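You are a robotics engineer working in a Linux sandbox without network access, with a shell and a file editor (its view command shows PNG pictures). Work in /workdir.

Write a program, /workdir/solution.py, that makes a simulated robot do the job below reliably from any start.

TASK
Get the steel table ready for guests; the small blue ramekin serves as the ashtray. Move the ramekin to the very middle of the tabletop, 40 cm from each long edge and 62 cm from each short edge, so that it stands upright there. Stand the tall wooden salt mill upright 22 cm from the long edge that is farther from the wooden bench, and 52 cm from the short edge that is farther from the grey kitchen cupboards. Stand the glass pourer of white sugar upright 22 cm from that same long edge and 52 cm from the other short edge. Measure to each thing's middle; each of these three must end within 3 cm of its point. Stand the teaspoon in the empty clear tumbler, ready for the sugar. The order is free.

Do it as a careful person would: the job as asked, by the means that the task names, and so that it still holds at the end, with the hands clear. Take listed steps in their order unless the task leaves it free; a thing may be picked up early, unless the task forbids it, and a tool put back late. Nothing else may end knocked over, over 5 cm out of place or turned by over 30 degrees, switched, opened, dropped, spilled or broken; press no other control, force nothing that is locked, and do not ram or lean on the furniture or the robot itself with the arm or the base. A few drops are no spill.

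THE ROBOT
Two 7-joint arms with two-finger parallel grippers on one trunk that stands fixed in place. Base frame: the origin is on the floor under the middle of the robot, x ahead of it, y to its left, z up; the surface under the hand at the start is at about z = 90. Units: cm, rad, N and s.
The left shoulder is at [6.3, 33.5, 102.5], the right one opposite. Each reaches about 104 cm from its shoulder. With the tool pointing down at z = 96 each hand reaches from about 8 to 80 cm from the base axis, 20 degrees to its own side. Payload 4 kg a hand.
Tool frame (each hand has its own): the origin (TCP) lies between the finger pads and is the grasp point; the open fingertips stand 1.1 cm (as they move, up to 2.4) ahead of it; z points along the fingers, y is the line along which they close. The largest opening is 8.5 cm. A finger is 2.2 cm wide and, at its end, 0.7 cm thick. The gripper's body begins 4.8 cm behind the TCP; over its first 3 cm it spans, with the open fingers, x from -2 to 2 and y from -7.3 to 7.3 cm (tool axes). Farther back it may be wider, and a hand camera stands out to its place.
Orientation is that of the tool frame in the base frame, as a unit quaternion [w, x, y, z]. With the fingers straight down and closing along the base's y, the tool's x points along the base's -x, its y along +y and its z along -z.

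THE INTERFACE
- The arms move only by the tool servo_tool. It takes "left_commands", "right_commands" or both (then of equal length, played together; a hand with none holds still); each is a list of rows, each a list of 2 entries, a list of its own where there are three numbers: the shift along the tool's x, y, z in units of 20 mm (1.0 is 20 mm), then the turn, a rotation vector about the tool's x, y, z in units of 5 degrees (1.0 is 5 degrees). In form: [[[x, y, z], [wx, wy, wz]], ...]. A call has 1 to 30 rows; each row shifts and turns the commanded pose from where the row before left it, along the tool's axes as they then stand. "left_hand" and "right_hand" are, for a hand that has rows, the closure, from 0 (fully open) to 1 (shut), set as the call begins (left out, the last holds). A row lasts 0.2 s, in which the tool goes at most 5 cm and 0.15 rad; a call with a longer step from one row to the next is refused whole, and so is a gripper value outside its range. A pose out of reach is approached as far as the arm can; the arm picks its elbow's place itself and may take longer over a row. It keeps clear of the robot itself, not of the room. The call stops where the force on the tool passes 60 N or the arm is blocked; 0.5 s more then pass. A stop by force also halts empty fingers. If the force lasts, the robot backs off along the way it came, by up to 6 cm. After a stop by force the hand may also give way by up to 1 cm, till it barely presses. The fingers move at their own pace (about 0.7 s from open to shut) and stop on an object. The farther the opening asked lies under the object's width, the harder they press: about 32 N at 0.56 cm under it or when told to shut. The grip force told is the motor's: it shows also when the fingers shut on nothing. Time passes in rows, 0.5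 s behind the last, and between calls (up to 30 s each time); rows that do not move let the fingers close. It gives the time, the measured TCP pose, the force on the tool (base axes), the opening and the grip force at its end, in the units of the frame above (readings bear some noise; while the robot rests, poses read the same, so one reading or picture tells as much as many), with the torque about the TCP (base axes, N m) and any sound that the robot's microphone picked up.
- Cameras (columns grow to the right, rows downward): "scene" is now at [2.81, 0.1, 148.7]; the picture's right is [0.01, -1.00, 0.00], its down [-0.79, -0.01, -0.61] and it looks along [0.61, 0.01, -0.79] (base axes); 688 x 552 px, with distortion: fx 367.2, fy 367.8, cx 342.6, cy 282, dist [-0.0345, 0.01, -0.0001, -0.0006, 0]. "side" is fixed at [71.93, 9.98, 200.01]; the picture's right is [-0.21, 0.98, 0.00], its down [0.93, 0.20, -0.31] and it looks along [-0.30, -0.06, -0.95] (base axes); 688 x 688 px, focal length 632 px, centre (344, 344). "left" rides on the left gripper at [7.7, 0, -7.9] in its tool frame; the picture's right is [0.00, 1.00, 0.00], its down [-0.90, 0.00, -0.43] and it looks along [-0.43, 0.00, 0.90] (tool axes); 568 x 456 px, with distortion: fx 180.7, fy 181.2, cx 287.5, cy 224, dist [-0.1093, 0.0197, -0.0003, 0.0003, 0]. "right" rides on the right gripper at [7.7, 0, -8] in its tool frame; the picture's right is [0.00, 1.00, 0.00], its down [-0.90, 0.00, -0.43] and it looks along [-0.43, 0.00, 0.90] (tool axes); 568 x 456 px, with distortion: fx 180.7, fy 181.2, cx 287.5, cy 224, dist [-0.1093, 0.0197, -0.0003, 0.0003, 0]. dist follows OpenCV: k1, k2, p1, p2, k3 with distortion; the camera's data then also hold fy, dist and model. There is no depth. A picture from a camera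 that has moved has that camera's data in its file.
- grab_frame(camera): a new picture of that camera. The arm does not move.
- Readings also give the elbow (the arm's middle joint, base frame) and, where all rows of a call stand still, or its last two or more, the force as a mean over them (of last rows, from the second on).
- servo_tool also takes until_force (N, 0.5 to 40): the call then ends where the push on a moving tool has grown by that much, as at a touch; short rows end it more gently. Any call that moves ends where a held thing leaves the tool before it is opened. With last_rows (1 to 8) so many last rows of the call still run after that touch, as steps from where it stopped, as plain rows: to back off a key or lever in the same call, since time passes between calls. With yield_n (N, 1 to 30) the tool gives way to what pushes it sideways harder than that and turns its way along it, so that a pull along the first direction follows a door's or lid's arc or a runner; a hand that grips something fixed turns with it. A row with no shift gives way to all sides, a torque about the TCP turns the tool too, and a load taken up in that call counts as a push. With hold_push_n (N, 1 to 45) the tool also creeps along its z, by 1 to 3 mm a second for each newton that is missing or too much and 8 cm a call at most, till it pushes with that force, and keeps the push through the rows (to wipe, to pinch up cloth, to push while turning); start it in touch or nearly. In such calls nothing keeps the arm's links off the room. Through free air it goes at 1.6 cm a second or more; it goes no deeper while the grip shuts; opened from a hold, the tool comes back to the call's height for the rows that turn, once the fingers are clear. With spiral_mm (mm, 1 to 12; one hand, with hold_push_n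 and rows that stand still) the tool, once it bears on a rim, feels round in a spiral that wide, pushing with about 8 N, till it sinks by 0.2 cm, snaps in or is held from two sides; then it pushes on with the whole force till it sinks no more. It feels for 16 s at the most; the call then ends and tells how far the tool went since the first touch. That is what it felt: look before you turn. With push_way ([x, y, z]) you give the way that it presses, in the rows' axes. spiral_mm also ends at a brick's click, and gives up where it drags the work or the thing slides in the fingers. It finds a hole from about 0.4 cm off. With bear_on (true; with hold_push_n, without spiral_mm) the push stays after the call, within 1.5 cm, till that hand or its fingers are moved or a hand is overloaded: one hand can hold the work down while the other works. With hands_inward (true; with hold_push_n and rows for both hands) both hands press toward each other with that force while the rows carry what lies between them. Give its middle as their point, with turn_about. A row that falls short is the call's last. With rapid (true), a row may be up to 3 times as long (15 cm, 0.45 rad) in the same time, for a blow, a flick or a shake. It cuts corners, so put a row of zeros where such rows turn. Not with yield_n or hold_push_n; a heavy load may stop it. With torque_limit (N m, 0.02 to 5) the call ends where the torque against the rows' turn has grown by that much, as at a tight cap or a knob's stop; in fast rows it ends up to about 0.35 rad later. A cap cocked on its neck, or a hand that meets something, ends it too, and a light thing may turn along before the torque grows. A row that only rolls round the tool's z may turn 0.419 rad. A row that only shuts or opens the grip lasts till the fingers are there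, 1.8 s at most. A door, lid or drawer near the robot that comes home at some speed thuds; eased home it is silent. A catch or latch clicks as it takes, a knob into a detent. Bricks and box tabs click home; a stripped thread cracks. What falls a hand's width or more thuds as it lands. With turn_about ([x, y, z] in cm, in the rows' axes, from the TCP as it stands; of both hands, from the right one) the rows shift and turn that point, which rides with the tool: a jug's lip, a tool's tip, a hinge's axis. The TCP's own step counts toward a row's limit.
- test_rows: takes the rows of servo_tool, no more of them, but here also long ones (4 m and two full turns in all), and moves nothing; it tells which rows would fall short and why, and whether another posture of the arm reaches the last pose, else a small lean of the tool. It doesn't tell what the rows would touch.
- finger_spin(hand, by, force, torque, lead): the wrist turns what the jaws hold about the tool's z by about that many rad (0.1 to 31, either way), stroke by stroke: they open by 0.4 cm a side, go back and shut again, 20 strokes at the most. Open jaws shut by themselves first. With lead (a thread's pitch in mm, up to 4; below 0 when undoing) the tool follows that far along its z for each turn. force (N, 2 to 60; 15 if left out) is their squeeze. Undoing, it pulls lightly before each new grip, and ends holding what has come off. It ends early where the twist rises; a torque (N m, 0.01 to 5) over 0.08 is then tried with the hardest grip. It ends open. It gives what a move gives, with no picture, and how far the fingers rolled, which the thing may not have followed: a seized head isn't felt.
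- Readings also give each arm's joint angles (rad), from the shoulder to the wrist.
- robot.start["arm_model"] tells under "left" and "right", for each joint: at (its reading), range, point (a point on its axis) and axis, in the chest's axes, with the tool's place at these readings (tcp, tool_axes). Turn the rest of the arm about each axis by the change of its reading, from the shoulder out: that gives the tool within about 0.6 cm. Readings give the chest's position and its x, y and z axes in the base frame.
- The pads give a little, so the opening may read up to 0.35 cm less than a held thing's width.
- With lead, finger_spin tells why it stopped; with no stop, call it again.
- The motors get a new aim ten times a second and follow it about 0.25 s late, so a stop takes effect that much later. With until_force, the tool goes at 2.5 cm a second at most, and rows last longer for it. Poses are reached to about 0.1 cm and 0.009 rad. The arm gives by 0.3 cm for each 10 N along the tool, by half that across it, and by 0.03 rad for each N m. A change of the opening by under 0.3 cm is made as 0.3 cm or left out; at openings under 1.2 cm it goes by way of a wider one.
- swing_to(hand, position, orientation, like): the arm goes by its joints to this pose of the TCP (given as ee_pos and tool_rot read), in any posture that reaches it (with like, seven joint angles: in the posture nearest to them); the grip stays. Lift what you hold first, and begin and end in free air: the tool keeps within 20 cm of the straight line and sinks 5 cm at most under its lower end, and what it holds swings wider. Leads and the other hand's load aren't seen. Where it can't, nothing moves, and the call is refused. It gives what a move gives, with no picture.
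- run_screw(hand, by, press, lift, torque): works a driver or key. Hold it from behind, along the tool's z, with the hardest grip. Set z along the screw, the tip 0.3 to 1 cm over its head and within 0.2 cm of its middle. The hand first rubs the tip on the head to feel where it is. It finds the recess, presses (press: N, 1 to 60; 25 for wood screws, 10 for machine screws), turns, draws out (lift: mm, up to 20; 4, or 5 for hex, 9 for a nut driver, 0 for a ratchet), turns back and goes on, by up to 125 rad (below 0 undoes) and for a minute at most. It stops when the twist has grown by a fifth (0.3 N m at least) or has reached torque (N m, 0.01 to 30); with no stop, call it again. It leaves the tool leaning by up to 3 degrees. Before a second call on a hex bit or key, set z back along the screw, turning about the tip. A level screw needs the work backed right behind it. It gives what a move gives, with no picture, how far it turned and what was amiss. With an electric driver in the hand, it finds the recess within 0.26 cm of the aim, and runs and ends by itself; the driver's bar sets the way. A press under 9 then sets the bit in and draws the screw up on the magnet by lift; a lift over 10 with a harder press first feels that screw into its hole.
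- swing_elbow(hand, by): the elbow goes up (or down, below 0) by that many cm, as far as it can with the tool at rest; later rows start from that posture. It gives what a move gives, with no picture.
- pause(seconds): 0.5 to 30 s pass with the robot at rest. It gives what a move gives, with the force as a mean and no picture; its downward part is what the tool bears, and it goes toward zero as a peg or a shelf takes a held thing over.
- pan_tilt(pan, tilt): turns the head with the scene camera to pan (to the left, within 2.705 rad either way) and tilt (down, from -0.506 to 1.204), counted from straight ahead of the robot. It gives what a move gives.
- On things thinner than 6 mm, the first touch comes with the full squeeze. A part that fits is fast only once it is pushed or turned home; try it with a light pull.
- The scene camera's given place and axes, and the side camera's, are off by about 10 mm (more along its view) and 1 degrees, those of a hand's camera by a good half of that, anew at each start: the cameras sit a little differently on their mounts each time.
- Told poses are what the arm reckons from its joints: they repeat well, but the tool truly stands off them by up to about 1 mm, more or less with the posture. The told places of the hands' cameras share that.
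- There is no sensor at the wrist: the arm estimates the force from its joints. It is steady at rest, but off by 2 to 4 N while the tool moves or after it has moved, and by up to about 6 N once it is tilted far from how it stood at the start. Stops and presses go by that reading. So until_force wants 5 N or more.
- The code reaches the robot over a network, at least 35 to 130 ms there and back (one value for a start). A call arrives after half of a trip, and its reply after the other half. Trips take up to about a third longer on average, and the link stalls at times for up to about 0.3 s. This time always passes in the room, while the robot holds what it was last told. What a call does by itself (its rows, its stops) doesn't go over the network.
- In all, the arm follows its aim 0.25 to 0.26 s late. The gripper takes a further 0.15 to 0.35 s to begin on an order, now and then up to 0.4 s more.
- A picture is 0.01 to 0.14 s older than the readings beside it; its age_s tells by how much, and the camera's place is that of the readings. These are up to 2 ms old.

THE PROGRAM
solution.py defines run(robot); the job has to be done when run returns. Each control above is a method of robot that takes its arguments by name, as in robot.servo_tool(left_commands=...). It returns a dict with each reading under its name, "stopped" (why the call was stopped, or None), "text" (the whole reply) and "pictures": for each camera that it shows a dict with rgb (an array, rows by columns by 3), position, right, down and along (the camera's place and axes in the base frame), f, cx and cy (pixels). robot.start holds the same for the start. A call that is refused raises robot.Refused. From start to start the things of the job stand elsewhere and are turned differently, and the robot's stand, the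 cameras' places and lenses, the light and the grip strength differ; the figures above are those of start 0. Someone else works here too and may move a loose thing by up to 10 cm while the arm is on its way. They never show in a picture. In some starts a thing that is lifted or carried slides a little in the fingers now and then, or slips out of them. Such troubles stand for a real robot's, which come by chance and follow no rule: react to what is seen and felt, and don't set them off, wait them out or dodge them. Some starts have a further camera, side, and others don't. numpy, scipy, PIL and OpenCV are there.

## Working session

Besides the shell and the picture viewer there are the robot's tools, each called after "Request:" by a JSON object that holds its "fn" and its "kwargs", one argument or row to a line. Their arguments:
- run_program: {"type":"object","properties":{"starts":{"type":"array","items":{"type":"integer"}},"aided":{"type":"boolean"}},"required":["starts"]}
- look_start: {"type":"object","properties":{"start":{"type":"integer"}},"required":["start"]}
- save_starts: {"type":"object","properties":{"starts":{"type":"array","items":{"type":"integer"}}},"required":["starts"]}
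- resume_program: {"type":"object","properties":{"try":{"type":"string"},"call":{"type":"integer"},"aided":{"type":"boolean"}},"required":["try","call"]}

Start 0 reads:
time: 0.0
left_ee_pos: [35.83, 11.53, 118.31]
left_tool_rot: [0.0, 0.0, 1.0, 0.0]
left_wrist_force: [0.0, 0.0, 0.0]
left_moment: [0.0, 0.0, 0.0]
left_width: 8.53
left_gripper_force: 0.2
left_joint angles: [0.562, 0.138, -0.072, 1.271, 0.01, 1.733, 2.512]
left_elbow: [11.21, 30.41, 144.2]
right_ee_pos: [35.47, -12.52, 118.31]
right_tool_rot: [0.0, 0.0, 1.0, 0.0]
right_wrist_force: [0.0, 0.0, 0.0]
right_moment: [0.0, 0.0, 0.0]
right_width: 8.53
right_gripper_force: 0.1
right_joint angles: [0.609, 0.115, 0.007, 1.297, 0.0, 1.73, 2.539]
right_elbow: [10.2, -30.7, 144.3]
chest position: [-0.0, -0.0, 102.49]
chest axes: [[1.0, -0.0002, 0.0], [0.0002, 1.0, 0.0], [0.0, 0.0, 1.0]]
head pan, tilt: [0.012, 0.911]
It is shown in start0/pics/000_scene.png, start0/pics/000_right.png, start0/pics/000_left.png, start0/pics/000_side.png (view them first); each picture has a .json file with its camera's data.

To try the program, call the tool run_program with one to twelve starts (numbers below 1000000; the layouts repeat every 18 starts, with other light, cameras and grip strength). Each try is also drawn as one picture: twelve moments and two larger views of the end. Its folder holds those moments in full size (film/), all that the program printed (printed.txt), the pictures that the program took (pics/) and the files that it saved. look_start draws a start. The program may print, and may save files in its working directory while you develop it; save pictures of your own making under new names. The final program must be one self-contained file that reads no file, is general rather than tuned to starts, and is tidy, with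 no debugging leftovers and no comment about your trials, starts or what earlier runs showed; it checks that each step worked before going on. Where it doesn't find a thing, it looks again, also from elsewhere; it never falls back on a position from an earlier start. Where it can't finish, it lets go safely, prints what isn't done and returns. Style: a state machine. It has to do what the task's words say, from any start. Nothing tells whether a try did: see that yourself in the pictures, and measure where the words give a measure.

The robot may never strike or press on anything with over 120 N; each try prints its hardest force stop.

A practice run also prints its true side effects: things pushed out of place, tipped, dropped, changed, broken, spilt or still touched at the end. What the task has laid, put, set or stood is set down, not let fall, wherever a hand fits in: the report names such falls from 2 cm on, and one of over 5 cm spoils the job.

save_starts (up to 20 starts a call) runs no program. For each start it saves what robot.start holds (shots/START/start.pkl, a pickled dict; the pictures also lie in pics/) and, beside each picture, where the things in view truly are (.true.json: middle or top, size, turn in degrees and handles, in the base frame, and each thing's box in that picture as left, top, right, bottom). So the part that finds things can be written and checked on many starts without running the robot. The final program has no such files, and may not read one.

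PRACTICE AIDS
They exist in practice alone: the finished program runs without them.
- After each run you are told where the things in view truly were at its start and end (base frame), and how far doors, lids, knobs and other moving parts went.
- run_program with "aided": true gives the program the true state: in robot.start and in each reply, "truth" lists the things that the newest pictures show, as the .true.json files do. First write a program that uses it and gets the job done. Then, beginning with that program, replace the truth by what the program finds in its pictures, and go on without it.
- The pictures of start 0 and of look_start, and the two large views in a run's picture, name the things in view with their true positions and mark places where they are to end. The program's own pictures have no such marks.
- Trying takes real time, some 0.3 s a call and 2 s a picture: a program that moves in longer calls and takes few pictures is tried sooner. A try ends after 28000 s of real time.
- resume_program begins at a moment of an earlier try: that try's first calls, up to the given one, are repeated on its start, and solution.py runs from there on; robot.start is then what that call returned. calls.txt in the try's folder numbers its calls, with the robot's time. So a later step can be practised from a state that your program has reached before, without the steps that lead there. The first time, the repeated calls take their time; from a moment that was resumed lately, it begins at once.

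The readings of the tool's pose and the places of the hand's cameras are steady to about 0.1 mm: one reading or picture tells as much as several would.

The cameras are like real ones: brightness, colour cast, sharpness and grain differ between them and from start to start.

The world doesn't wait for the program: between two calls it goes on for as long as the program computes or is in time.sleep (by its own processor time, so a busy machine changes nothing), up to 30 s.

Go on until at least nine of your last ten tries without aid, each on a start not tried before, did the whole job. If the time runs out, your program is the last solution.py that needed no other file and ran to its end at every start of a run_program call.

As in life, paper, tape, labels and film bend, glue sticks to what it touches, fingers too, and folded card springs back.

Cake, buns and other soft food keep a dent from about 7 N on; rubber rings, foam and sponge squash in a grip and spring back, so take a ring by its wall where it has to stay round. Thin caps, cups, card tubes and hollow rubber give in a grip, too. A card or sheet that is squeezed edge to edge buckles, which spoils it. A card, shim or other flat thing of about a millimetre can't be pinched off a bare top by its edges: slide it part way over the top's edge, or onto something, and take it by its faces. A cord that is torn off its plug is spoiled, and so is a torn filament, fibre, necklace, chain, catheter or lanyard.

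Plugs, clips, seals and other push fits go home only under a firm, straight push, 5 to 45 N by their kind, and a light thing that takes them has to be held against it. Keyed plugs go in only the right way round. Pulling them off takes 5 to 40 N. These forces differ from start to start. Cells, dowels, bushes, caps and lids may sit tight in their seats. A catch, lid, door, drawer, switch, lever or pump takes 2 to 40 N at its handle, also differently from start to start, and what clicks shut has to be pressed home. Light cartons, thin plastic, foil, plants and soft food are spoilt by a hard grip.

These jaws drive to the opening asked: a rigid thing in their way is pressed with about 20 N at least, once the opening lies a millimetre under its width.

```bash
cd /workdir; ls -laR . | head -50; cat start0/pics/*.json; nproc; free -g; python3 -c "import numpy, scipy, cv2, PIL; print(numpy.__version__, scipy.__version__, cv2.__version__, PIL.__version__)"; python3 --version
```

```text
.:
total 16
drwxr-xr-x  4 agent agent 4096 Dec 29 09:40 .
drwxr-xr-x 22 root  root  4096 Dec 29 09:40 ..
drwxr-xr-x  2 agent agent 4096 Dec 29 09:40 pics
drwxr-xr-x  3 agent agent 4096 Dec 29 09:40 start0

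./pics:
total 8
drwxr-xr-x 2 agent agent 4096 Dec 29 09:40 .
drwxr-xr-x 4 agent agent 4096 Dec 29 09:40 ..

./start0:
total 12
drwxr-xr-x 3 agent agent 4096 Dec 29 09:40 .
drwxr-xr-x 4 agent agent 4096 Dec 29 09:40 ..
drwxr-xr-x 2 agent agent 4096 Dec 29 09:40 pics

./start0/pics:
total 1936
drwxr-xr-x 2 agent agent   4096 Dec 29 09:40 .
drwxr-xr-x 3 agent agent   4096 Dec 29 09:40 ..
-rw-r--r-- 1 agent agent    272 Jan  1  1970 000_left.json
-rw-r--r-- 1 agent agent 352103 Jan  1  1970 000_left.png
-rw-r--r-- 1 agent agent    271 Jan  1  1970 000_right.json
-rw-r--r-- 1 agent agent 397522 Jan  1  1970 000_right.png
-rw-r--r-- 1 agent agent    269 Jan  1  1970 000_scene.json
-rw-r--r-- 1 agent agent 523843 Jan  1  1970 000_scene.png
-rw-r--r-- 1 agent agent    194 Jan  1  1970 000_side.json
-rw-r--r-- 1 agent agent 677914 Jan  1  1970 000_side.png
{"position": [28.23, 11.53, 126.42], "right": [0.0006, 1.0, 0.0006], "down": [0.9015, -0.0008, 0.4329], "along": [0.4329, 0.0003, -0.9015], "f": 180.7, "cx": 287.5, "cy": 224.0, "fy": 181.2, "dist": [-0.1093, 0.0197, -0.0003, 0.0003, 0], "model": "radial", "age_s": 0.042}{"position": [27.77, -12.4, 126.3], "right": [0.0002, 1.0, 0.0004], "down": [0.9014, -0.0004, 0.4332], "along": [0.4332, 0.0003, -0.9014], "f": 180.7, "cx": 287.5, "cy": 224.0, "fy": 181.2, "dist": [-0.1093, 0.0197, -0.0003, 0.0003, 0], "model": "radial", "age_s": 0.029}{"position": [2.81, 0.1, 148.7], "right": [0.0115, -0.9999, 0.0], "down": [-0.7906, -0.0091, -0.6123], "along": [0.6122, 0.007, -0.7906], "f": 367.2, "cx": 342.6, "cy": 282.0, "fy": 367.8, "dist": [-0.0345, 0.01, -0.0001, -0.0006, 0], "model": "radial", "age_s": 0.034}{"position": [71.93, 9.98, 200.01], "right": [-0.2054, 0.9787, 0.0], "down": [0.931, 0.1954, -0.3084], "along": [-0.3018, -0.0633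, -0.9513], "f": 632.0, "cx": 344.0, "cy": 344.0, "age_s": 0.076}2
               total        used        free      shared  buff/cache   available
Mem:               3           0           3           0           0           3
Swap:              0           0           0
2.3.5 1.16.1 4.12.0 12.3.0
Python 3.13.15
```

View /workdir/start0/pics/000_scene.png

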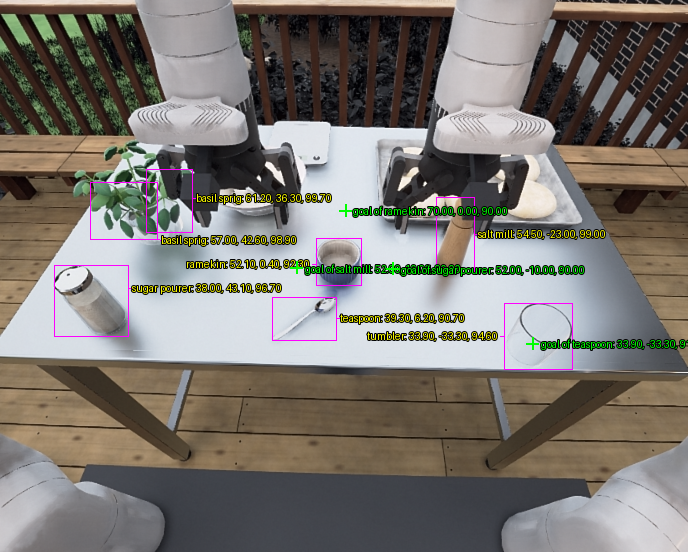

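View /workdir/start0/pics/000_side.png

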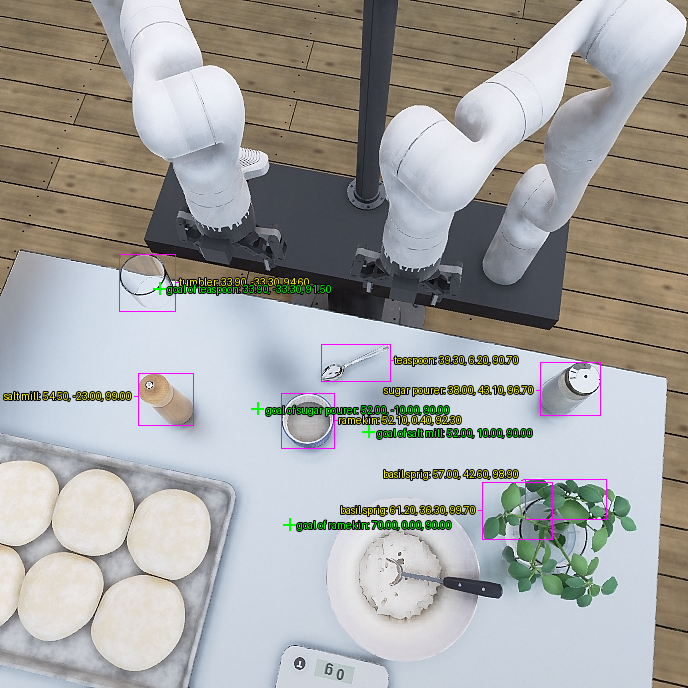

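View /workdir/start0/pics/000_left.png

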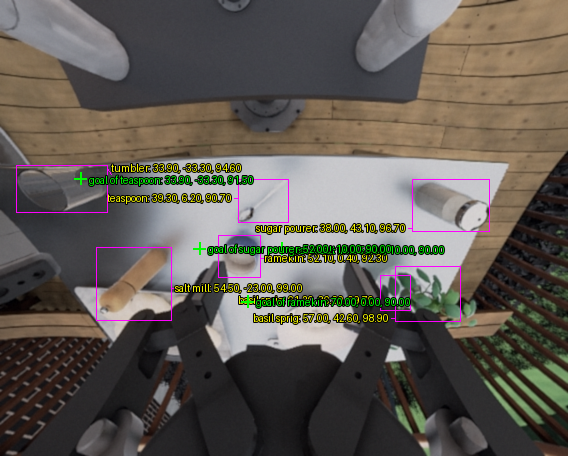

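View /workdir/start0/pics/000_right.png

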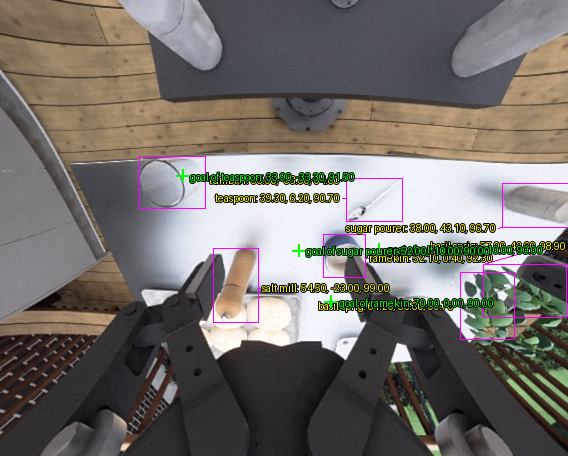

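Request:
{"fn": "save_starts", "kwargs": {
  "starts": [0,1,2,3,4,5,6,7,8,9,10,11,12,13,14,15,16,17]
}}

```text
shots/0: start.pkl, pics/000_scene.true.json, pics/000_right.true.json, pics/000_left.true.json, pics/000_side.true.json
shots/1: start.pkl, pics/000_scene.true.json, pics/000_right.true.json, pics/000_left.true.json, pics/000_side.true.json
shots/2: start.pkl, pics/000_scene.true.json, pics/000_right.true.json, pics/000_left.true.json, pics/000_side.true.json
shots/3: start.pkl, pics/000_scene.true.json, pics/000_right.true.json, pics/000_left.true.json, pics/000_side.true.json
shots/4: start.pkl, pics/000_scene.true.json, pics/000_right.true.json, pics/000_left.true.json, pics/000_side.true.json
shots/5: start.pkl, pics/000_scene.true.json, pics/000_right.true.json, pics/000_left.true.json, pics/000_side.true.json
shots/6: start.pkl, pics/000_scene.true.json, pics/000_right.true.json, pics/000_left.true.json, pics/000_side.true.json
shots/7: start.pkl, pics/000_scene.true.json, pics/000_right.true.json, pics/000_left.true.json, pics/000_side.true.json
shots/8: start.pkl, pics/000_scene.true.json, pics/000_right.true.json, pics/000_left.true.json, pics/000_side.true.json
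shots/9: start.pkl, pics/000_scene.true.json, pics/000_right.true.json, pics/000_left.true.json, pics/000_side.true.json
shots/10: start.pkl, pics/000_scene.true.json, pics/000_right.true.json, pics/000_left.true.json, pics/000_side.true.json
shots/11: start.pkl, pics/000_scene.true.json, pics/000_right.true.json, pics/000_left.true.json, pics/000_side.true.json
shots/12: start.pkl, pics/000_scene.true.json, pics/000_right.true.json, pics/000_left.true.json, pics/000_side.true.json
shots/13: start.pkl, pics/000_scene.true.json, pics/000_right.true.json, pics/000_left.true.json, pics/000_side.true.json
shots/14: start.pkl, pics/000_scene.true.json, pics/000_right.true.json, pics/000_left.true.json, pics/000_side.true.json
shots/15: start.pkl, pics/000_scene.true.json, pics/000_right.true.json, pics/000_left.true.json, pics/000_side.true.json
shots/16: start.pkl, pics/000_scene.true.json, pics/000_right.true.json, pics/000_left.true.json, pics/000_side.true.json
shots/17: start.pkl, pics/000_scene.true.json, pics/000_right.true.json, pics/000_left.true.json, pics/000_side.true.json
```

```bash
cd /workdir; ls -R shots/0; cat shots/0/pics/000_scene.true.json; echo; python3 -c "
import pickle
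d=pickle.load(open('shots/0/start.pkl','rb'))
for k,v in d.items():
    if k=='pictures':
        for c,p in v.items(): print(c,{a:(b if a!='rgb' else b.shape) for a,b in p.items()})
    else: print(k,v)
"
```

```text
shots/0:
pics
start.pkl

shots/0/pics:
000_left.json
000_left.png
000_left.true.json
000_right.json
000_right.png
000_right.true.json
000_scene.json
000_scene.png
000_scene.true.json
000_side.json
000_side.png
000_side.true.json
{"time_s": 0.0, "things": [{"name": "ramekin", "centre": [52.1, 0.4, 92.3], "size": [9.0, 8.8, 4.6], "yaw": -163.0, "tilt": 0, "foot_top_z": [90.0, 94.6], "box": [316, 238, 361, 285]}, {"name": "steel table", "top": [70.0, 0.0, 90.0], "size": [120.0, 76.0], "yaw": -90.0}, {"name": "salt mill", "centre": [54.5, -23.0, 99.0], "size": [5.6, 5.6, 18.0], "yaw": -91.0, "tilt": 0, "foot_top_z": [90.0, 108.0], "box": [436, 197, 474, 272]}, {"name": "sugar pourer", "centre": [38.0, 43.1, 96.7], "size": [6.8, 6.8, 13.5], "yaw": -113.0, "tilt": 0, "foot_top_z": [90.0, 103.5], "box": [54, 265, 128, 336]}, {"name": "teaspoon", "centre": [39.3, 6.2, 90.7], "size": [14.0, 2.9, 1.4], "yaw": -51.0, "tilt": 0, "foot_top_z": [90.0, 91.4], "handles": [[38.1, 7.7, 90.7]], "box": [272, 297, 336, 340]}, {"name": "tumbler", "centre": [33.9, -33.3, 94.6], "size": [8.0, 7.8, 9.2], "yaw": 171.0, "tilt": 0, "foot_top_z": [90.0, 99.2], "box": [504, 303, 572, 369]}, {"name": "basil sprig", "centre": [61.2, 36.3, 99.7], "size": [7.6, 9.5, 16.5], "yaw": -111.0, "tilt": 39, "foot_top_z": [89.8, 109.5], "box": [146, 169, 192, 232]}, {"name": "basil sprig", "centre": [57.0, 42.6, 98.9], "size": [9.5, 6.2, 15.2], "yaw": -85.0, "tilt": 11, "foot_top_z": [90.4, 107.4], "box": [90, 182, 157, 239]}]}
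stopped None
text time: 0.0
left_ee_pos: [35.83, 11.53, 118.31]
left_tool_rot: [0.0, 0.0, 1.0, 0.0]
left_wrist_force: [0.0, 0.0, 0.0]
left_moment: [0.0, 0.0, 0.0]
left_width: 8.53
left_gripper_force: 0.2
left_joint angles: [0.562, 0.138, -0.072, 1.271, 0.01, 1.733, 2.512]
left_elbow: [11.21, 30.41, 144.2]
right_ee_pos: [35.47, -12.52, 118.31]
right_tool_rot: [0.0, 0.0, 1.0, 0.0]
right_wrist_force: [0.0, 0.0, 0.0]
right_moment: [0.0, 0.0, 0.0]
right_width: 8.53
right_gripper_force: 0.1
right_joint angles: [0.609, 0.115, 0.007, 1.297, 0.0, 1.73, 2.539]
right_elbow: [10.2, -30.7, 144.3]
chest position: [-0.0, -0.0, 102.49]
chest axes: [[1.0, -0.0002, 0.0], [0.0002, 1.0, 0.0], [0.0, 0.0, 1.0]]
head pan, tilt: [0.012, 0.911]
time 0.0
left_ee_pos [35.83, 11.53, 118.31]
left_tool_rot [0.0, 0.0, 1.0, 0.0]
left_wrist_force [0.0, 0.0, 0.0]
left_moment [0.0, 0.0, 0.0]
left_width 8.53
left_gripper_force 0.2
left_joint angles [0.562, 0.138, -0.072, 1.271, 0.01, 1.733, 2.512]
left_elbow [11.21, 30.41, 144.2]
right_ee_pos [35.47, -12.52, 118.31]
right_tool_rot [0.0, 0.0, 1.0, 0.0]
right_wrist_force [0.0, 0.0, 0.0]
right_moment [0.0, 0.0, 0.0]
right_width 8.53
right_gripper_force 0.1
right_joint angles [0.609, 0.115, 0.007, 1.297, 0.0, 1.73, 2.539]
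right_elbow [10.2, -30.7, 144.3]
chest position [-0.0, -0.0, 102.49]
chest axes [[1.0, -0.0002, 0.0], [0.0002, 1.0, 0.0], [0.0, 0.0, 1.0]]
head pan, tilt [0.012, 0.911]
scene {'position': array([2.810e+00, 1.000e-01, 1.487e+02]), 'right': array([ 0.0115, -0.9999,  0.    ]), 'down': array([-0.7906, -0.0091, -0.6123]), 'along': array([ 0.6122,  0.007 , -0.7906]), 'f': 367.2, 'cx': 342.6, 'cy': 282.0, 'fy': 367.8, 'dist': array([-0.0345,  0.01  , -0.0001, -0.0006,  0.    ]), 'model': 'radial', 'age_s': 0.034, 'rgb': (552, 688, 3)}
right {'position': array([ 27.77, -12.4 , 126.3 ]), 'right': array([2.e-04, 1.e+00, 4.e-04]), 'down': array([ 9.014e-01, -4.000e-04,  4.332e-01]), 'along': array([ 4.332e-01,  3.000e-04, -9.014e-01]), 'f': 180.7, 'cx': 287.5, 'cy': 224.0, 'fy': 181.2, 'dist': array([-0.1093,  0.0197, -0.0003,  0.0003,  0.    ]), 'model': 'radial', 'age_s': 0.029, 'rgb': (456, 568, 3)}
left {'position': array([ 28.23,  11.53, 126.42]), 'right': array([6.e-04, 1.e+00, 6.e-04]), 'down': array([ 9.015e-01, -8.000e-04,  4.329e-01]), 'along': array([ 4.329e-01,  3.000e-04, -9.015e-01]), 'f': 180.7, 'cx': 287.5, 'cy': 224.0, 'fy': 181.2, 'dist': array([-0.1093,  0.0197, -0.0003,  0.0003,  0.    ]), 'model': 'radial', 'age_s': 0.042, 'rgb': (456, 568, 3)}
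side {'position': array([ 71.93,   9.98, 200.01]), 'right': array([-0.2054,  0.9787,  0.    ]), 'down': array([ 0.931 ,  0.1954, -0.3084]), 'along': array([-0.3018, -0.0633, -0.9513]), 'f': 632.0, 'cx': 344.0, 'cy': 344.0, 'age_s': 0.076, 'rgb': (688, 688, 3)}
arm_model {'left': {'at': [0.56147, 0.13823, -0.07191, 1.27043, 0.0103, 1.73294, 2.51118], 'range': [[-3.05433, 3.05433], [-2.19911, 2.19911], [-3.05433, 3.05433], [0.03491, 2.53073], [-3.05433, 3.05433], [-2.04204, 2.04204], [-3.05433, 3.05433]], 'point': [[6.0, 33.0, -12.84], [6.29, 33.45, 0.0], [9.08, 32.45, 20.84], [11.15, 30.4, 41.68], [27.38, 17.75, 45.06], [35.81, 11.57, 46.78], [35.81, 11.55, 30.03]], 'axis': [[0.0, 0.0, -1.0], [0.5324, 0.8465, 0.0], [0.1166, -0.0733, 0.9905], [0.5912, 0.8064, -0.0099], [0.7968, -0.5822, 0.1619], [0.5899, 0.8075, 0.0002], [0.0005, -0.0001, -1.0]], 'slides': [False, False, False, False, False, False, False], 'tcp': [35.82, 11.55, 15.83], 'tool_axes': [[-1.0, 0.0006, -0.0005], [0.0006, 1.0, -0.0001], [0.0005, -0.0001, -1.0]]}, 'right': {'at': [0.60947, 0.11467, 0.00646, 1.29713, -0.00017, 1.72927, 2.53858], 'range': [[-3.05433, 3.05433], [-2.19911, 2.19911], [-3.05433, 3.05433], [0.03491, 2.53073], [-3.05433, 3.05433], [-2.04204, 2.04204], [-3.05433, 3.05433]], 'point': [[6.0, -33.0, -12.84], [6.31, -33.44, 0.0], [8.65, -32.59, 20.9], [10.26, -30.68, 41.8], [26.84, -18.49, 45.1], [35.45, -12.54, 46.78], [35.45, -12.53, 30.03]], 'axis': [[0.0, 0.0, 1.0], [-0.5724, 0.82, 0.0], [-0.0938, -0.0654, -0.9934], [-0.5671, 0.8236, -0.0007], [-0.8132, -0.5601, -0.1584], [-0.5672, 0.8236, -0.0005], [-0.0008, 0.0001, 1.0]], 'slides': [False, False, False, False, False, False, False], 'tcp': [35.46, -12.53, 15.83], 'tool_axes': [[-1.0, -0.0001, -0.0008], [-0.0001, 1.0, -0.0001], [0.0008, -0.0001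, -1.0]]}}
```

```bash
cd /workdir; python3 -c "
import pickle,json,glob
for s in range(18):
    d=pickle.load(open(f'shots/{s}/start.pkl','rb'))
    print('==',s,d['left_ee_pos'],d['right_ee_pos'],d['head pan, tilt'],d['chest position'],d['pictures']['scene']['position'],d['pictures']['scene']['f'],d['pictures']['scene']['rgb'].shape,d['pictures']['left']['f'],list(d['pictures']))
    seen={}
    for f in glob.glob(f'shots/{s}/pics/*.true.json'):
        for t in json.load(open(f))['things']:
            seen[(t['name'],tuple(t.get('centre',t.get('top'))))]=t
    for k in sorted(seen):
        t=seen[k]
        print('   ',k,t['size'],t['yaw'],t.get('tilt'),t.get('handles',''))
"
python3 -c "
from PIL import Image
for k in range(3):
    W=Image.new('RGB',(688*3,552*2))
    for i in range(6):
        im=Image.open(f'/workdir/shots/{k*6+i}/pics/000_scene.png')
        W.paste(im,((i%3)*688,(i//3)*552))
    W.save(f'/tmp/m{k}.png')
"
```

```text
== 0 [35.83, 11.53, 118.31] [35.47, -12.52, 118.31] [0.012, 0.911] [-0.0, -0.0, 102.49] [2.810e+00 1.000e-01 1.487e+02] 367.2 (552, 688, 3) 180.7 ['scene', 'right', 'left', 'side']
    ('basil sprig', (57.0, 42.6, 98.9)) [9.5, 6.2, 15.2] -85.0 11 
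    ('basil sprig', (61.2, 36.3, 99.7)) [7.6, 9.5, 16.5] -111.0 39 
    ('ramekin', (52.1, 0.4, 92.3)) [9.0, 8.8, 4.6] -163.0 0 
    ('salt mill', (54.5, -23.0, 99.0)) [5.6, 5.6, 18.0] -91.0 0 
    ('steel table', (70.0, 0.0, 90.0)) [120.0, 76.0] -90.0 None 
    ('sugar pourer', (38.0, 43.1, 96.7)) [6.8, 6.8, 13.5] -113.0 0 
    ('teaspoon', (39.3, 6.2, 90.7)) [14.0, 2.9, 1.4] -51.0 0 [[38.1, 7.7, 90.7]]
    ('tumbler', (33.9, -33.3, 94.6)) [8.0, 7.8, 9.2] 171.0 0 
== 1 [35.01, 13.74, 118.24] [34.14, -15.75, 118.29] [0.07, 0.955] [0.0, -0.02, 102.48] [  2.49   0.57 148.34] 344.0 (552, 688, 3) 180.7 ['scene', 'right', 'left', 'side']
    ('basil sprig', (52.0, 47.6, 98.9)) [9.5, 6.2, 15.2] -85.0 11 
    ('basil sprig', (56.2, 41.3, 99.7)) [7.6, 9.5, 16.5] -111.0 39 
    ('basil sprig', (62.7, 44.4, 98.6)) [9.9, 8.3, 15.6] -92.0 38 Traceback (most recent call last):
  File "<string>", line 12, in <module>
    print('   ',k,t['size'],t['yaw'],t.get('tilt'),t.get('handles',''))
                  ~^^^^^^^^
KeyError: 'size'
```

```bash
cd /workdir; python3 -c "
import pickle,json,glob
for s in range(18):
    d=pickle.load(open(f'shots/{s}/start.pkl','rb'))
    print('==',s,d['left_ee_pos'],d['right_ee_pos'],d['head pan, tilt'],d['chest position'],d['pictures']['scene']['position'],d['pictures']['scene']['f'],d['pictures']['scene']['rgb'].shape,d['pictures']['left']['f'],list(d['pictures']))
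    seen={}
    for f in glob.glob(f'shots/{s}/pics/*.true.json'):
        for t in json.load(open(f))['things']:
            seen[(t['name'],tuple(t.get('centre',t.get('top',[]))))]=t
    for k in sorted(seen):
        t=seen[k]
        if 'basil sprig' in k[0]: continue
        print('   ',k,t.get('size'),t.get('yaw'),t.get('tilt'),t.get('handles',''))
"
```

```text
== 0 [35.83, 11.53, 118.31] [35.47, -12.52, 118.31] [0.012, 0.911] [-0.0, -0.0, 102.49] [2.810e+00 1.000e-01 1.487e+02] 367.2 (552, 688, 3) 180.7 ['scene', 'right', 'left', 'side']
    ('ramekin', (52.1, 0.4, 92.3)) [9.0, 8.8, 4.6] -163.0 0 
    ('salt mill', (54.5, -23.0, 99.0)) [5.6, 5.6, 18.0] -91.0 0 
    ('steel table', (70.0, 0.0, 90.0)) [120.0, 76.0] -90.0 None 
    ('sugar pourer', (38.0, 43.1, 96.7)) [6.8, 6.8, 13.5] -113.0 0 
    ('teaspoon', (39.3, 6.2, 90.7)) [14.0, 2.9, 1.4] -51.0 0 [[38.1, 7.7, 90.7]]
    ('tumbler', (33.9, -33.3, 94.6)) [8.0, 7.8, 9.2] 171.0 0 
== 1 [35.01, 13.74, 118.24] [34.14, -15.75, 118.29] [0.07, 0.955] [0.0, -0.02, 102.48] [  2.49   0.57 148.34] 344.0 (552, 688, 3) 180.7 ['scene', 'right', 'left', 'side']
    ('dough ball', (70.0, -13.0, 91.7)) None None None 
    ('flour bowl', (68.5, 25.4, 94.0)) [23.7, 23.7, 7.9] -90.0 0 
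    ('ramekin', (47.9, 13.3, 92.3)) [9.0, 8.8, 4.6] 89.0 0 
    ('salt mill', (46.3, -9.6, 99.0)) [5.6, 5.6, 18.0] -44.0 0 
    ('serving spoon', (68.1, 29.9, 95.5)) [22.2, 4.6, 2.7] -87.0 30 
    ('steel table', (65.0, 5.0, 90.0)) [120.0, 76.0] -90.0 None 
    ('sugar pourer', (45.5, 25.0, 96.7)) [6.8, 6.8, 13.5] 80.0 0 
    ('teaspoon', (32.6, 9.7, 90.7)) [14.0, 2.9, 1.4] 161.0 0 [[34.4, 9.1, 90.7]]
    ('tumbler', (47.9, -30.3, 94.6)) [8.0, 7.8, 9.2] 23.0 0 
== 2 [34.68, 14.49, 118.34] [34.22, -15.7, 118.29] [0.002, 0.799] [0.01, -0.0, 102.48] [3.5200e+00 1.0000e-02 1.4969e+02] 282.7 (552, 688, 3) 180.7 ['scene', 'right', 'left', 'side']
    ('ramekin', (58.6, 5.8, 92.3)) [9.0, 8.8, 4.6] -49.0 0 
    ('salt mill', (58.6, -14.0, 99.0)) [5.6, 5.6, 18.0] -2.0 0 
    ('steel table', (75.0, 0.0, 90.0)) [120.0, 76.0] -90.0 None 
    ('sugar pourer', (51.3, 36.8, 96.7)) [6.8, 6.8, 13.5] 175.0 0 
    ('teaspoon', (39.8, 7.1, 90.7)) [14.0, 2.9, 1.4] 112.0 0 [[40.5, 5.3, 90.7]]
    ('tumbler', (51.5, -52.7, 94.6)) [8.0, 7.8, 9.2] -80.0 0 
== 3 [35.36, 12.8, 121.73] [32.5, -19.02, 125.32] [-0.047, 0.812] [0.0, -0.0, 102.48] [  3.43  -0.43 149.58] 277.4 (552, 688, 3) 180.7 ['scene', 'right', 'left', 'side']
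    ('ramekin', (58.4, 6.6, 92.3)) [9.0, 8.8, 4.6] -50.0 0 
    ('salt mill', (59.2, -13.8, 99.0)) [5.6, 5.6, 18.0] -144.0 0 
    ('steel table', (75.0, -5.0, 90.0)) [120.0, 76.0] -90.0 None 
    ('sugar pourer', (40.1, 19.1, 96.7)) [6.8, 6.8, 13.5] 151.0 0 
    ('teaspoon', (59.5, -5.5, 90.7)) [14.0, 2.9, 1.4] 169.0 0 [[61.4, -5.9, 90.7]]
    ('tumbler', (43.9, -56.1, 94.6)) [8.0, 7.8, 9.2] 66.0 0 
== 4 [31.81, 20.14, 123.81] [35.99, -10.96, 122.5] [0.045, 0.944] [-0.01, -0.01, 102.47] [  2.57   0.37 148.43] 333.7 (552, 688, 3) 180.7 ['scene', 'right', 'left', 'side']
    ('ramekin', (48.8, 21.7, 92.3)) [9.0, 8.8, 4.6] -112.0 0 
    ('salt mill', (57.7, -3.0, 99.0)) [5.6, 5.6, 18.0] -38.0 0 
    ('steel table', (70.0, 5.0, 90.0)) [120.0, 76.0] -90.0 None 
    ('sugar pourer', (38.5, 36.7, 96.7)) [6.8, 6.8, 13.5] -75.0 0 
    ('teaspoon', (41.0, 1.2, 90.7)) [14.0, 2.9, 1.4] -66.0 0 [[40.2, 3.0, 90.7]]
    ('tumbler', (55.7, -40.4, 94.6)) [8.0, 7.8, 9.2] 117.0 0 
== 5 [34.98, 13.86, 122.49] [35.53, -12.54, 118.26] [0.066, 0.693] [0.0, 0.0, 102.49] [  4.07   0.64 150.7 ] 328.6 (552, 688, 3) 180.7 ['scene', 'right', 'left', 'side']
    ('ramekin', (44.7, 42.7, 92.3)) [9.0, 8.8, 4.6] 16.0 0 
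    ('salt mill', (42.6, -25.8, 99.0)) [5.6, 5.6, 18.0] -152.0 0 
    ('steel table', (75.0, 5.0, 90.0)) [120.0, 76.0] -90.0 None 
    ('sugar pourer', (59.3, 25.4, 96.7)) [6.8, 6.8, 13.5] 155.0 0 
    ('teaspoon', (44.7, -11.7, 90.7)) [14.0, 2.9, 1.4] -51.0 0 [[43.5, -10.2, 90.7]]
    ('tumbler', (61.7, -15.5, 94.6)) [8.0, 7.8, 9.2] 93.0 0 
== 6 [34.63, 14.75, 118.31] [35.04, -13.64, 118.29] [-0.017, 0.78] [-0.01, -0.02, 102.48] [  3.63  -0.16 149.86] 338.6 (552, 688, 3) 180.7 ['scene', 'right', 'left', 'side']
    ('ramekin', (35.8, 22.6, 92.3)) [9.0, 8.8, 4.6] 101.0 0 
    ('salt mill', (36.0, -31.7, 99.0)) [5.6, 5.6, 18.0] 42.0 0 
    ('steel table', (70.0, 0.0, 90.0)) [120.0, 76.0] -90.0 None 
    ('sugar pourer', (49.6, 20.0, 96.7)) [6.8, 6.8, 13.5] -178.0 0 
    ('teaspoon', (35.8, 7.6, 90.7)) [14.0, 2.9, 1.4] -51.0 0 [[34.6, 9.1, 90.7]]
    ('tumbler', (56.7, -41.6, 94.6)) [8.0, 7.8, 9.2] -14.0 0 
== 7 [36.21, 10.08, 118.33] [34.35, -15.33, 118.28] [-0.093, 0.808] [-0.01, 0.01, 102.48] [  3.43  -0.84 149.61] 324.8 (552, 688, 3) 180.7 ['scene', 'right', 'left', 'side']
    ('flour bowl', (68.5, 15.4, 94.0)) [23.7, 23.7, 7.9] -90.0 0 
    ('ramekin', (46.0, 7.8, 92.3)) [9.0, 8.8, 4.6] 9.0 0 
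    ('salt mill', (43.9, -22.5, 99.0)) [5.6, 5.6, 18.0] -48.0 0 
    ('serving spoon', (68.1, 19.9, 95.5)) [22.2, 4.6, 2.7] -87.0 30 
    ('steel table', (65.0, -5.0, 90.0)) [120.0, 76.0] -90.0 None 
    ('sugar pourer', (35.4, 30.0, 96.7)) [6.8, 6.8, 13.5] 107.0 0 
    ('teaspoon', (41.2, -3.6, 90.7)) [14.0, 2.9, 1.4] 0.0 0 [[39.3, -3.6, 90.7]]
    ('tumbler', (29.8, -33.6, 94.6)) [8.0, 7.8, 9.2] 167.0 0 
    ('wide glass', (57.5, 36.6, 95.0)) [10.4, 10.3, 10.0] -90.0 0 
== 8 [39.1, 24.31, 118.29] [35.9, -11.24, 118.29] [0.056, 0.991] [-0.0, -0.0, 102.47] [  2.24   0.44 148.05] 359.0 (552, 688, 3) 180.7 ['scene', 'right', 'left', 'side']
    ('dough ball', (70.0, -13.0, 91.7)) None None None 
    ('flour bowl', (68.5, 25.4, 94.0)) [23.7, 23.7, 7.9] -90.0 0 
    ('ramekin', (41.5, 24.6, 92.3)) [9.0, 8.8, 4.6] 129.0 0 
    ('salt mill', (30.0, -20.7, 99.0)) [5.6, 5.6, 18.0] 74.0 0 
    ('serving spoon', (68.1, 29.9, 95.5)) [22.2, 4.6, 2.7] -87.0 30 
    ('steel table', (65.0, 5.0, 90.0)) [120.0, 76.0] -90.0 None 
    ('sugar pourer', (32.9, 37.9, 96.7)) [6.8, 6.8, 13.5] 141.0 0 
    ('teaspoon', (48.5, 6.4, 90.7)) [14.0, 2.9, 1.4] -1.0 0 [[46.6, 6.4, 90.7]]
    ('tumbler', (34.0, -31.2, 94.6)) [8.0, 7.8, 9.2] -168.0 0 
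    ('wide glass', (57.5, 46.6, 95.0)) [10.4, 10.3, 10.0] -90.0 0 
== 9 [35.68, 11.95, 118.28] [33.12, -17.81, 118.32] [-0.073, 0.958] [-0.02, 0.02, 102.48] [  2.47  -0.58 148.32] 299.3 (552, 688, 3) 180.7 ['scene', 'right', 'left', 'side']
    ('ramekin', (39.6, 18.1, 92.3)) [9.0, 8.8, 4.6] -26.0 0 
    ('salt mill', (53.5, -14.7, 99.0)) [5.6, 5.6, 18.0] -67.0 0 
    ('serving spoon', (73.1, 19.9, 95.5)) [22.2, 4.6, 2.7] -87.0 30 
    ('steel table', (70.0, -5.0, 90.0)) [120.0, 76.0] -90.0 None 
    ('sugar pourer', (41.7, 32.1, 96.7)) [6.8, 6.8, 13.5] -177.0 0 
    ('teaspoon', (35.2, -1.3, 90.7)) [14.0, 2.9, 1.4] 38.0 0 [[33.7, -2.5, 90.7]]
    ('tumbler', (40.7, -44.4, 94.6)) [8.0, 7.8, 9.2] -75.0 0 
    ('wide glass', (62.5, 36.6, 95.0)) [10.4, 10.3, 10.0] -90.0 0 
== 10 [33.65, 16.74, 118.28] [34.67, -14.66, 118.29] [-0.007, 0.997] [-0.01, -0.0, 102.5] [ 2.2000e+00 -6.0000e-02  1.4802e+02] 302.5 (552, 688, 3) 180.7 ['scene', 'right', 'left', 'side']
    ('ramekin', (50.7, 17.9, 92.3)) [9.0, 8.8, 4.6] -146.0 0 
    ('salt mill', (33.1, -8.6, 99.0)) [5.6, 5.6, 18.0] -158.0 0 
    ('steel table', (70.0, 0.0, 90.0)) [120.0, 76.0] -90.0 None 
    ('sugar pourer', (46.3, 39.1, 96.7)) [6.8, 6.8, 13.5] 161.0 0 
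    ('teaspoon', (47.7, 0.4, 90.7)) [14.0, 2.9, 1.4] 159.0 0 [[49.5, -0.3, 90.7]]
    ('tumbler', (52.1, -45.9, 94.6)) [8.0, 7.8, 9.2] 19.0 0 
== 11 [35.81, 11.39, 118.31] [33.59, -16.85, 118.3] [-0.075, 1.004] [-0.0, 0.0, 102.49] [  2.13  -0.58 147.95] 288.3 (552, 688, 3) 180.7 ['scene', 'right', 'left', 'side']
    ('flour bowl', (68.5, 15.4, 94.0)) [23.7, 23.7, 7.9] -90.0 0 
    ('ramekin', (37.9, 11.3, 92.3)) [9.0, 8.8, 4.6] 113.0 0 
    ('salt mill', (37.9, -17.2, 99.0)) [5.6, 5.6, 18.0] 10.0 0 
    ('serving spoon', (68.1, 19.9, 95.5)) [22.2, 4.6, 2.7] -87.0 30 
    ('steel table', (65.0, -5.0, 90.0)) [120.0, 76.0] -90.0 None 
    ('sugar pourer', (32.6, 26.8, 96.7)) [6.8, 6.8, 13.5] -89.0 0 
    ('teaspoon', (27.2, -3.7, 90.7)) [14.0, 2.9, 1.4] 94.0 0 [[27.3, -5.6, 90.7]]
    ('tumbler', (35.4, -44.4, 94.6)) [8.0, 7.8, 9.2] -109.0 0 
    ('wide glass', (57.5, 36.6, 95.0)) [10.4, 10.3, 10.0] -90.0 0 
== 12 [34.17, 15.83, 118.37] [34.64, -14.65, 121.26] [-0.03, 0.984] [-0.0, -0.01, 102.48] [  2.29  -0.23 148.12] 323.6 (552, 688, 3) 180.7 ['scene', 'right', 'left', 'side']
    ('ramekin', (37.2, 30.6, 92.3)) [9.0, 8.8, 4.6] -165.0 0 
    ('salt mill', (43.8, -4.2, 99.0)) [5.6, 5.6, 18.0] 101.0 0 
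    ('steel table', (70.0, 0.0, 90.0)) [120.0, 76.0] -90.0 None 
    ('sugar pourer', (48.7, 20.9, 96.7)) [6.8, 6.8, 13.5] -92.0 0 
    ('teaspoon', (35.6, 8.8, 90.7)) [14.0, 2.9, 1.4] 166.0 0 [[37.5, 8.3, 90.7]]
    ('tumbler', (46.9, -41.9, 94.6)) [8.0, 7.8, 9.2] 167.0 0 
== 13 [34.02, 15.93, 122.4] [33.89, -16.39, 118.32] [0.068, 0.826] [-0.01, 0.01, 102.48] [  3.35   0.61 149.46] 297.7 (552, 688, 3) 180.7 ['scene', 'right', 'left', 'side']
    ('ramekin', (39.8, 18.1, 92.3)) [9.0, 8.8, 4.6] -142.0 0 
    ('salt mill', (37.2, -24.2, 99.0)) [5.6, 5.6, 18.0] 6.0 0 
    ('steel table', (70.0, 5.0, 90.0)) [120.0, 76.0] -90.0 None 
    ('sugar pourer', (33.1, 34.5, 96.7)) [6.8, 6.8, 13.5] -172.0 0 
    ('teaspoon', (37.1, 1.9, 90.7)) [14.0, 2.9, 1.4] 47.0 0 [[35.8, 0.5, 90.7]]
    ('tumbler', (47.6, -48.0, 94.6)) [8.0, 7.8, 9.2] 36.0 0 
== 14 [34.6, 14.71, 118.29] [34.54, -14.94, 118.33] [-0.007, 0.988] [0.02, 0.01, 102.48] [ 2.2800e+00 -5.0000e-02  1.4808e+02] 334.8 (552, 688, 3) 180.7 ['scene', 'right', 'left', 'side']
    ('ramekin', (36.3, 25.9, 92.3)) [9.0, 8.8, 4.6] 140.0 0 
    ('salt mill', (51.9, -9.3, 99.0)) [5.6, 5.6, 18.0] 29.0 0 
    ('steel table', (70.0, 0.0, 90.0)) [120.0, 76.0] -90.0 None 
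    ('sugar pourer', (53.0, 22.0, 96.7)) [6.8, 6.8, 13.5] -105.0 0 
    ('teaspoon', (37.2, 8.3, 90.7)) [14.0, 2.9, 1.4] -142.0 0 [[38.7, 9.5, 90.7]]
    ('tumbler', (52.5, -48.8, 94.6)) [8.0, 7.8, 9.2] -93.0 0 
== 15 [34.45, 14.96, 118.33] [38.83, -24.61, 118.29] [-0.082, 0.784] [-0.0, 0.01, 102.48] [  3.58  -0.75 149.83] 375.9 (552, 688, 3) 180.7 ['scene', 'right', 'left', 'side']
    ('ramekin', (40.5, 31.6, 92.3)) [9.0, 8.8, 4.6] -50.0 0 
    ('salt mill', (43.8, -38.1, 99.0)) [5.6, 5.6, 18.0] 22.0 0 
    ('steel table', (75.0, -5.0, 90.0)) [120.0, 76.0] -90.0 None 
    ('sugar pourer', (55.6, 16.0, 96.7)) [6.8, 6.8, 13.5] 29.0 0 
    ('teaspoon', (44.7, 10.4, 90.7)) [14.0, 2.9, 1.4] 82.0 0 [[44.4, 8.5, 90.7]]
    ('tumbler', (55.9, -37.7, 94.6)) [8.0, 7.8, 9.2] 47.0 0 
== 16 [36.31, 9.92, 118.3] [32.45, -19.04, 121.95] [-0.023, 0.939] [-0.03, 0.0, 102.49] [  2.62  -0.19 148.47] 367.1 (552, 688, 3) 180.7 ['scene', 'right', 'left', 'side']
    ('ramekin', (54.3, 10.6, 92.3)) [9.0, 8.8, 4.6] 179.0 0 
    ('salt mill', (35.5, -33.9, 99.0)) [5.6, 5.6, 18.0] 177.0 0 
    ('steel table', (70.0, 0.0, 90.0)) [120.0, 76.0] -90.0 None 
    ('sugar pourer', (40.0, 37.3, 96.7)) [6.8, 6.8, 13.5] -24.0 0 
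    ('teaspoon', (45.1, -1.2, 90.7)) [14.0, 2.9, 1.4] 166.0 0 [[47.0, -1.7, 90.7]]
    ('tumbler', (45.8, -32.4, 94.6)) [8.0, 7.8, 9.2] -156.0 0 
== 17 [33.28, 17.52, 120.72] [35.59, -12.24, 118.33] [-0.028, 0.787] [-0.0, 0.01, 102.48] [  3.59  -0.26 149.8 ] 338.3 (552, 688, 3) 180.7 ['scene', 'right', 'left', 'side']
    ('ramekin', (42.6, 27.3, 92.3)) [9.0, 8.8, 4.6] 112.0 0 
    ('salt mill', (57.9, -11.3, 99.0)) [5.6, 5.6, 18.0] -9.0 0 
    ('steel table', (75.0, 0.0, 90.0)) [120.0, 76.0] -90.0 None 
    ('sugar pourer', (59.7, 19.1, 96.7)) [6.8, 6.8, 13.5] -156.0 0 
    ('teaspoon', (44.6, 12.9, 90.7)) [14.0, 2.9, 1.4] -54.0 0 [[43.4, 14.4, 90.7]]
    ('tumbler', (60.4, -49.3, 94.6)) [8.0, 7.8, 9.2] -2.0 0 
```

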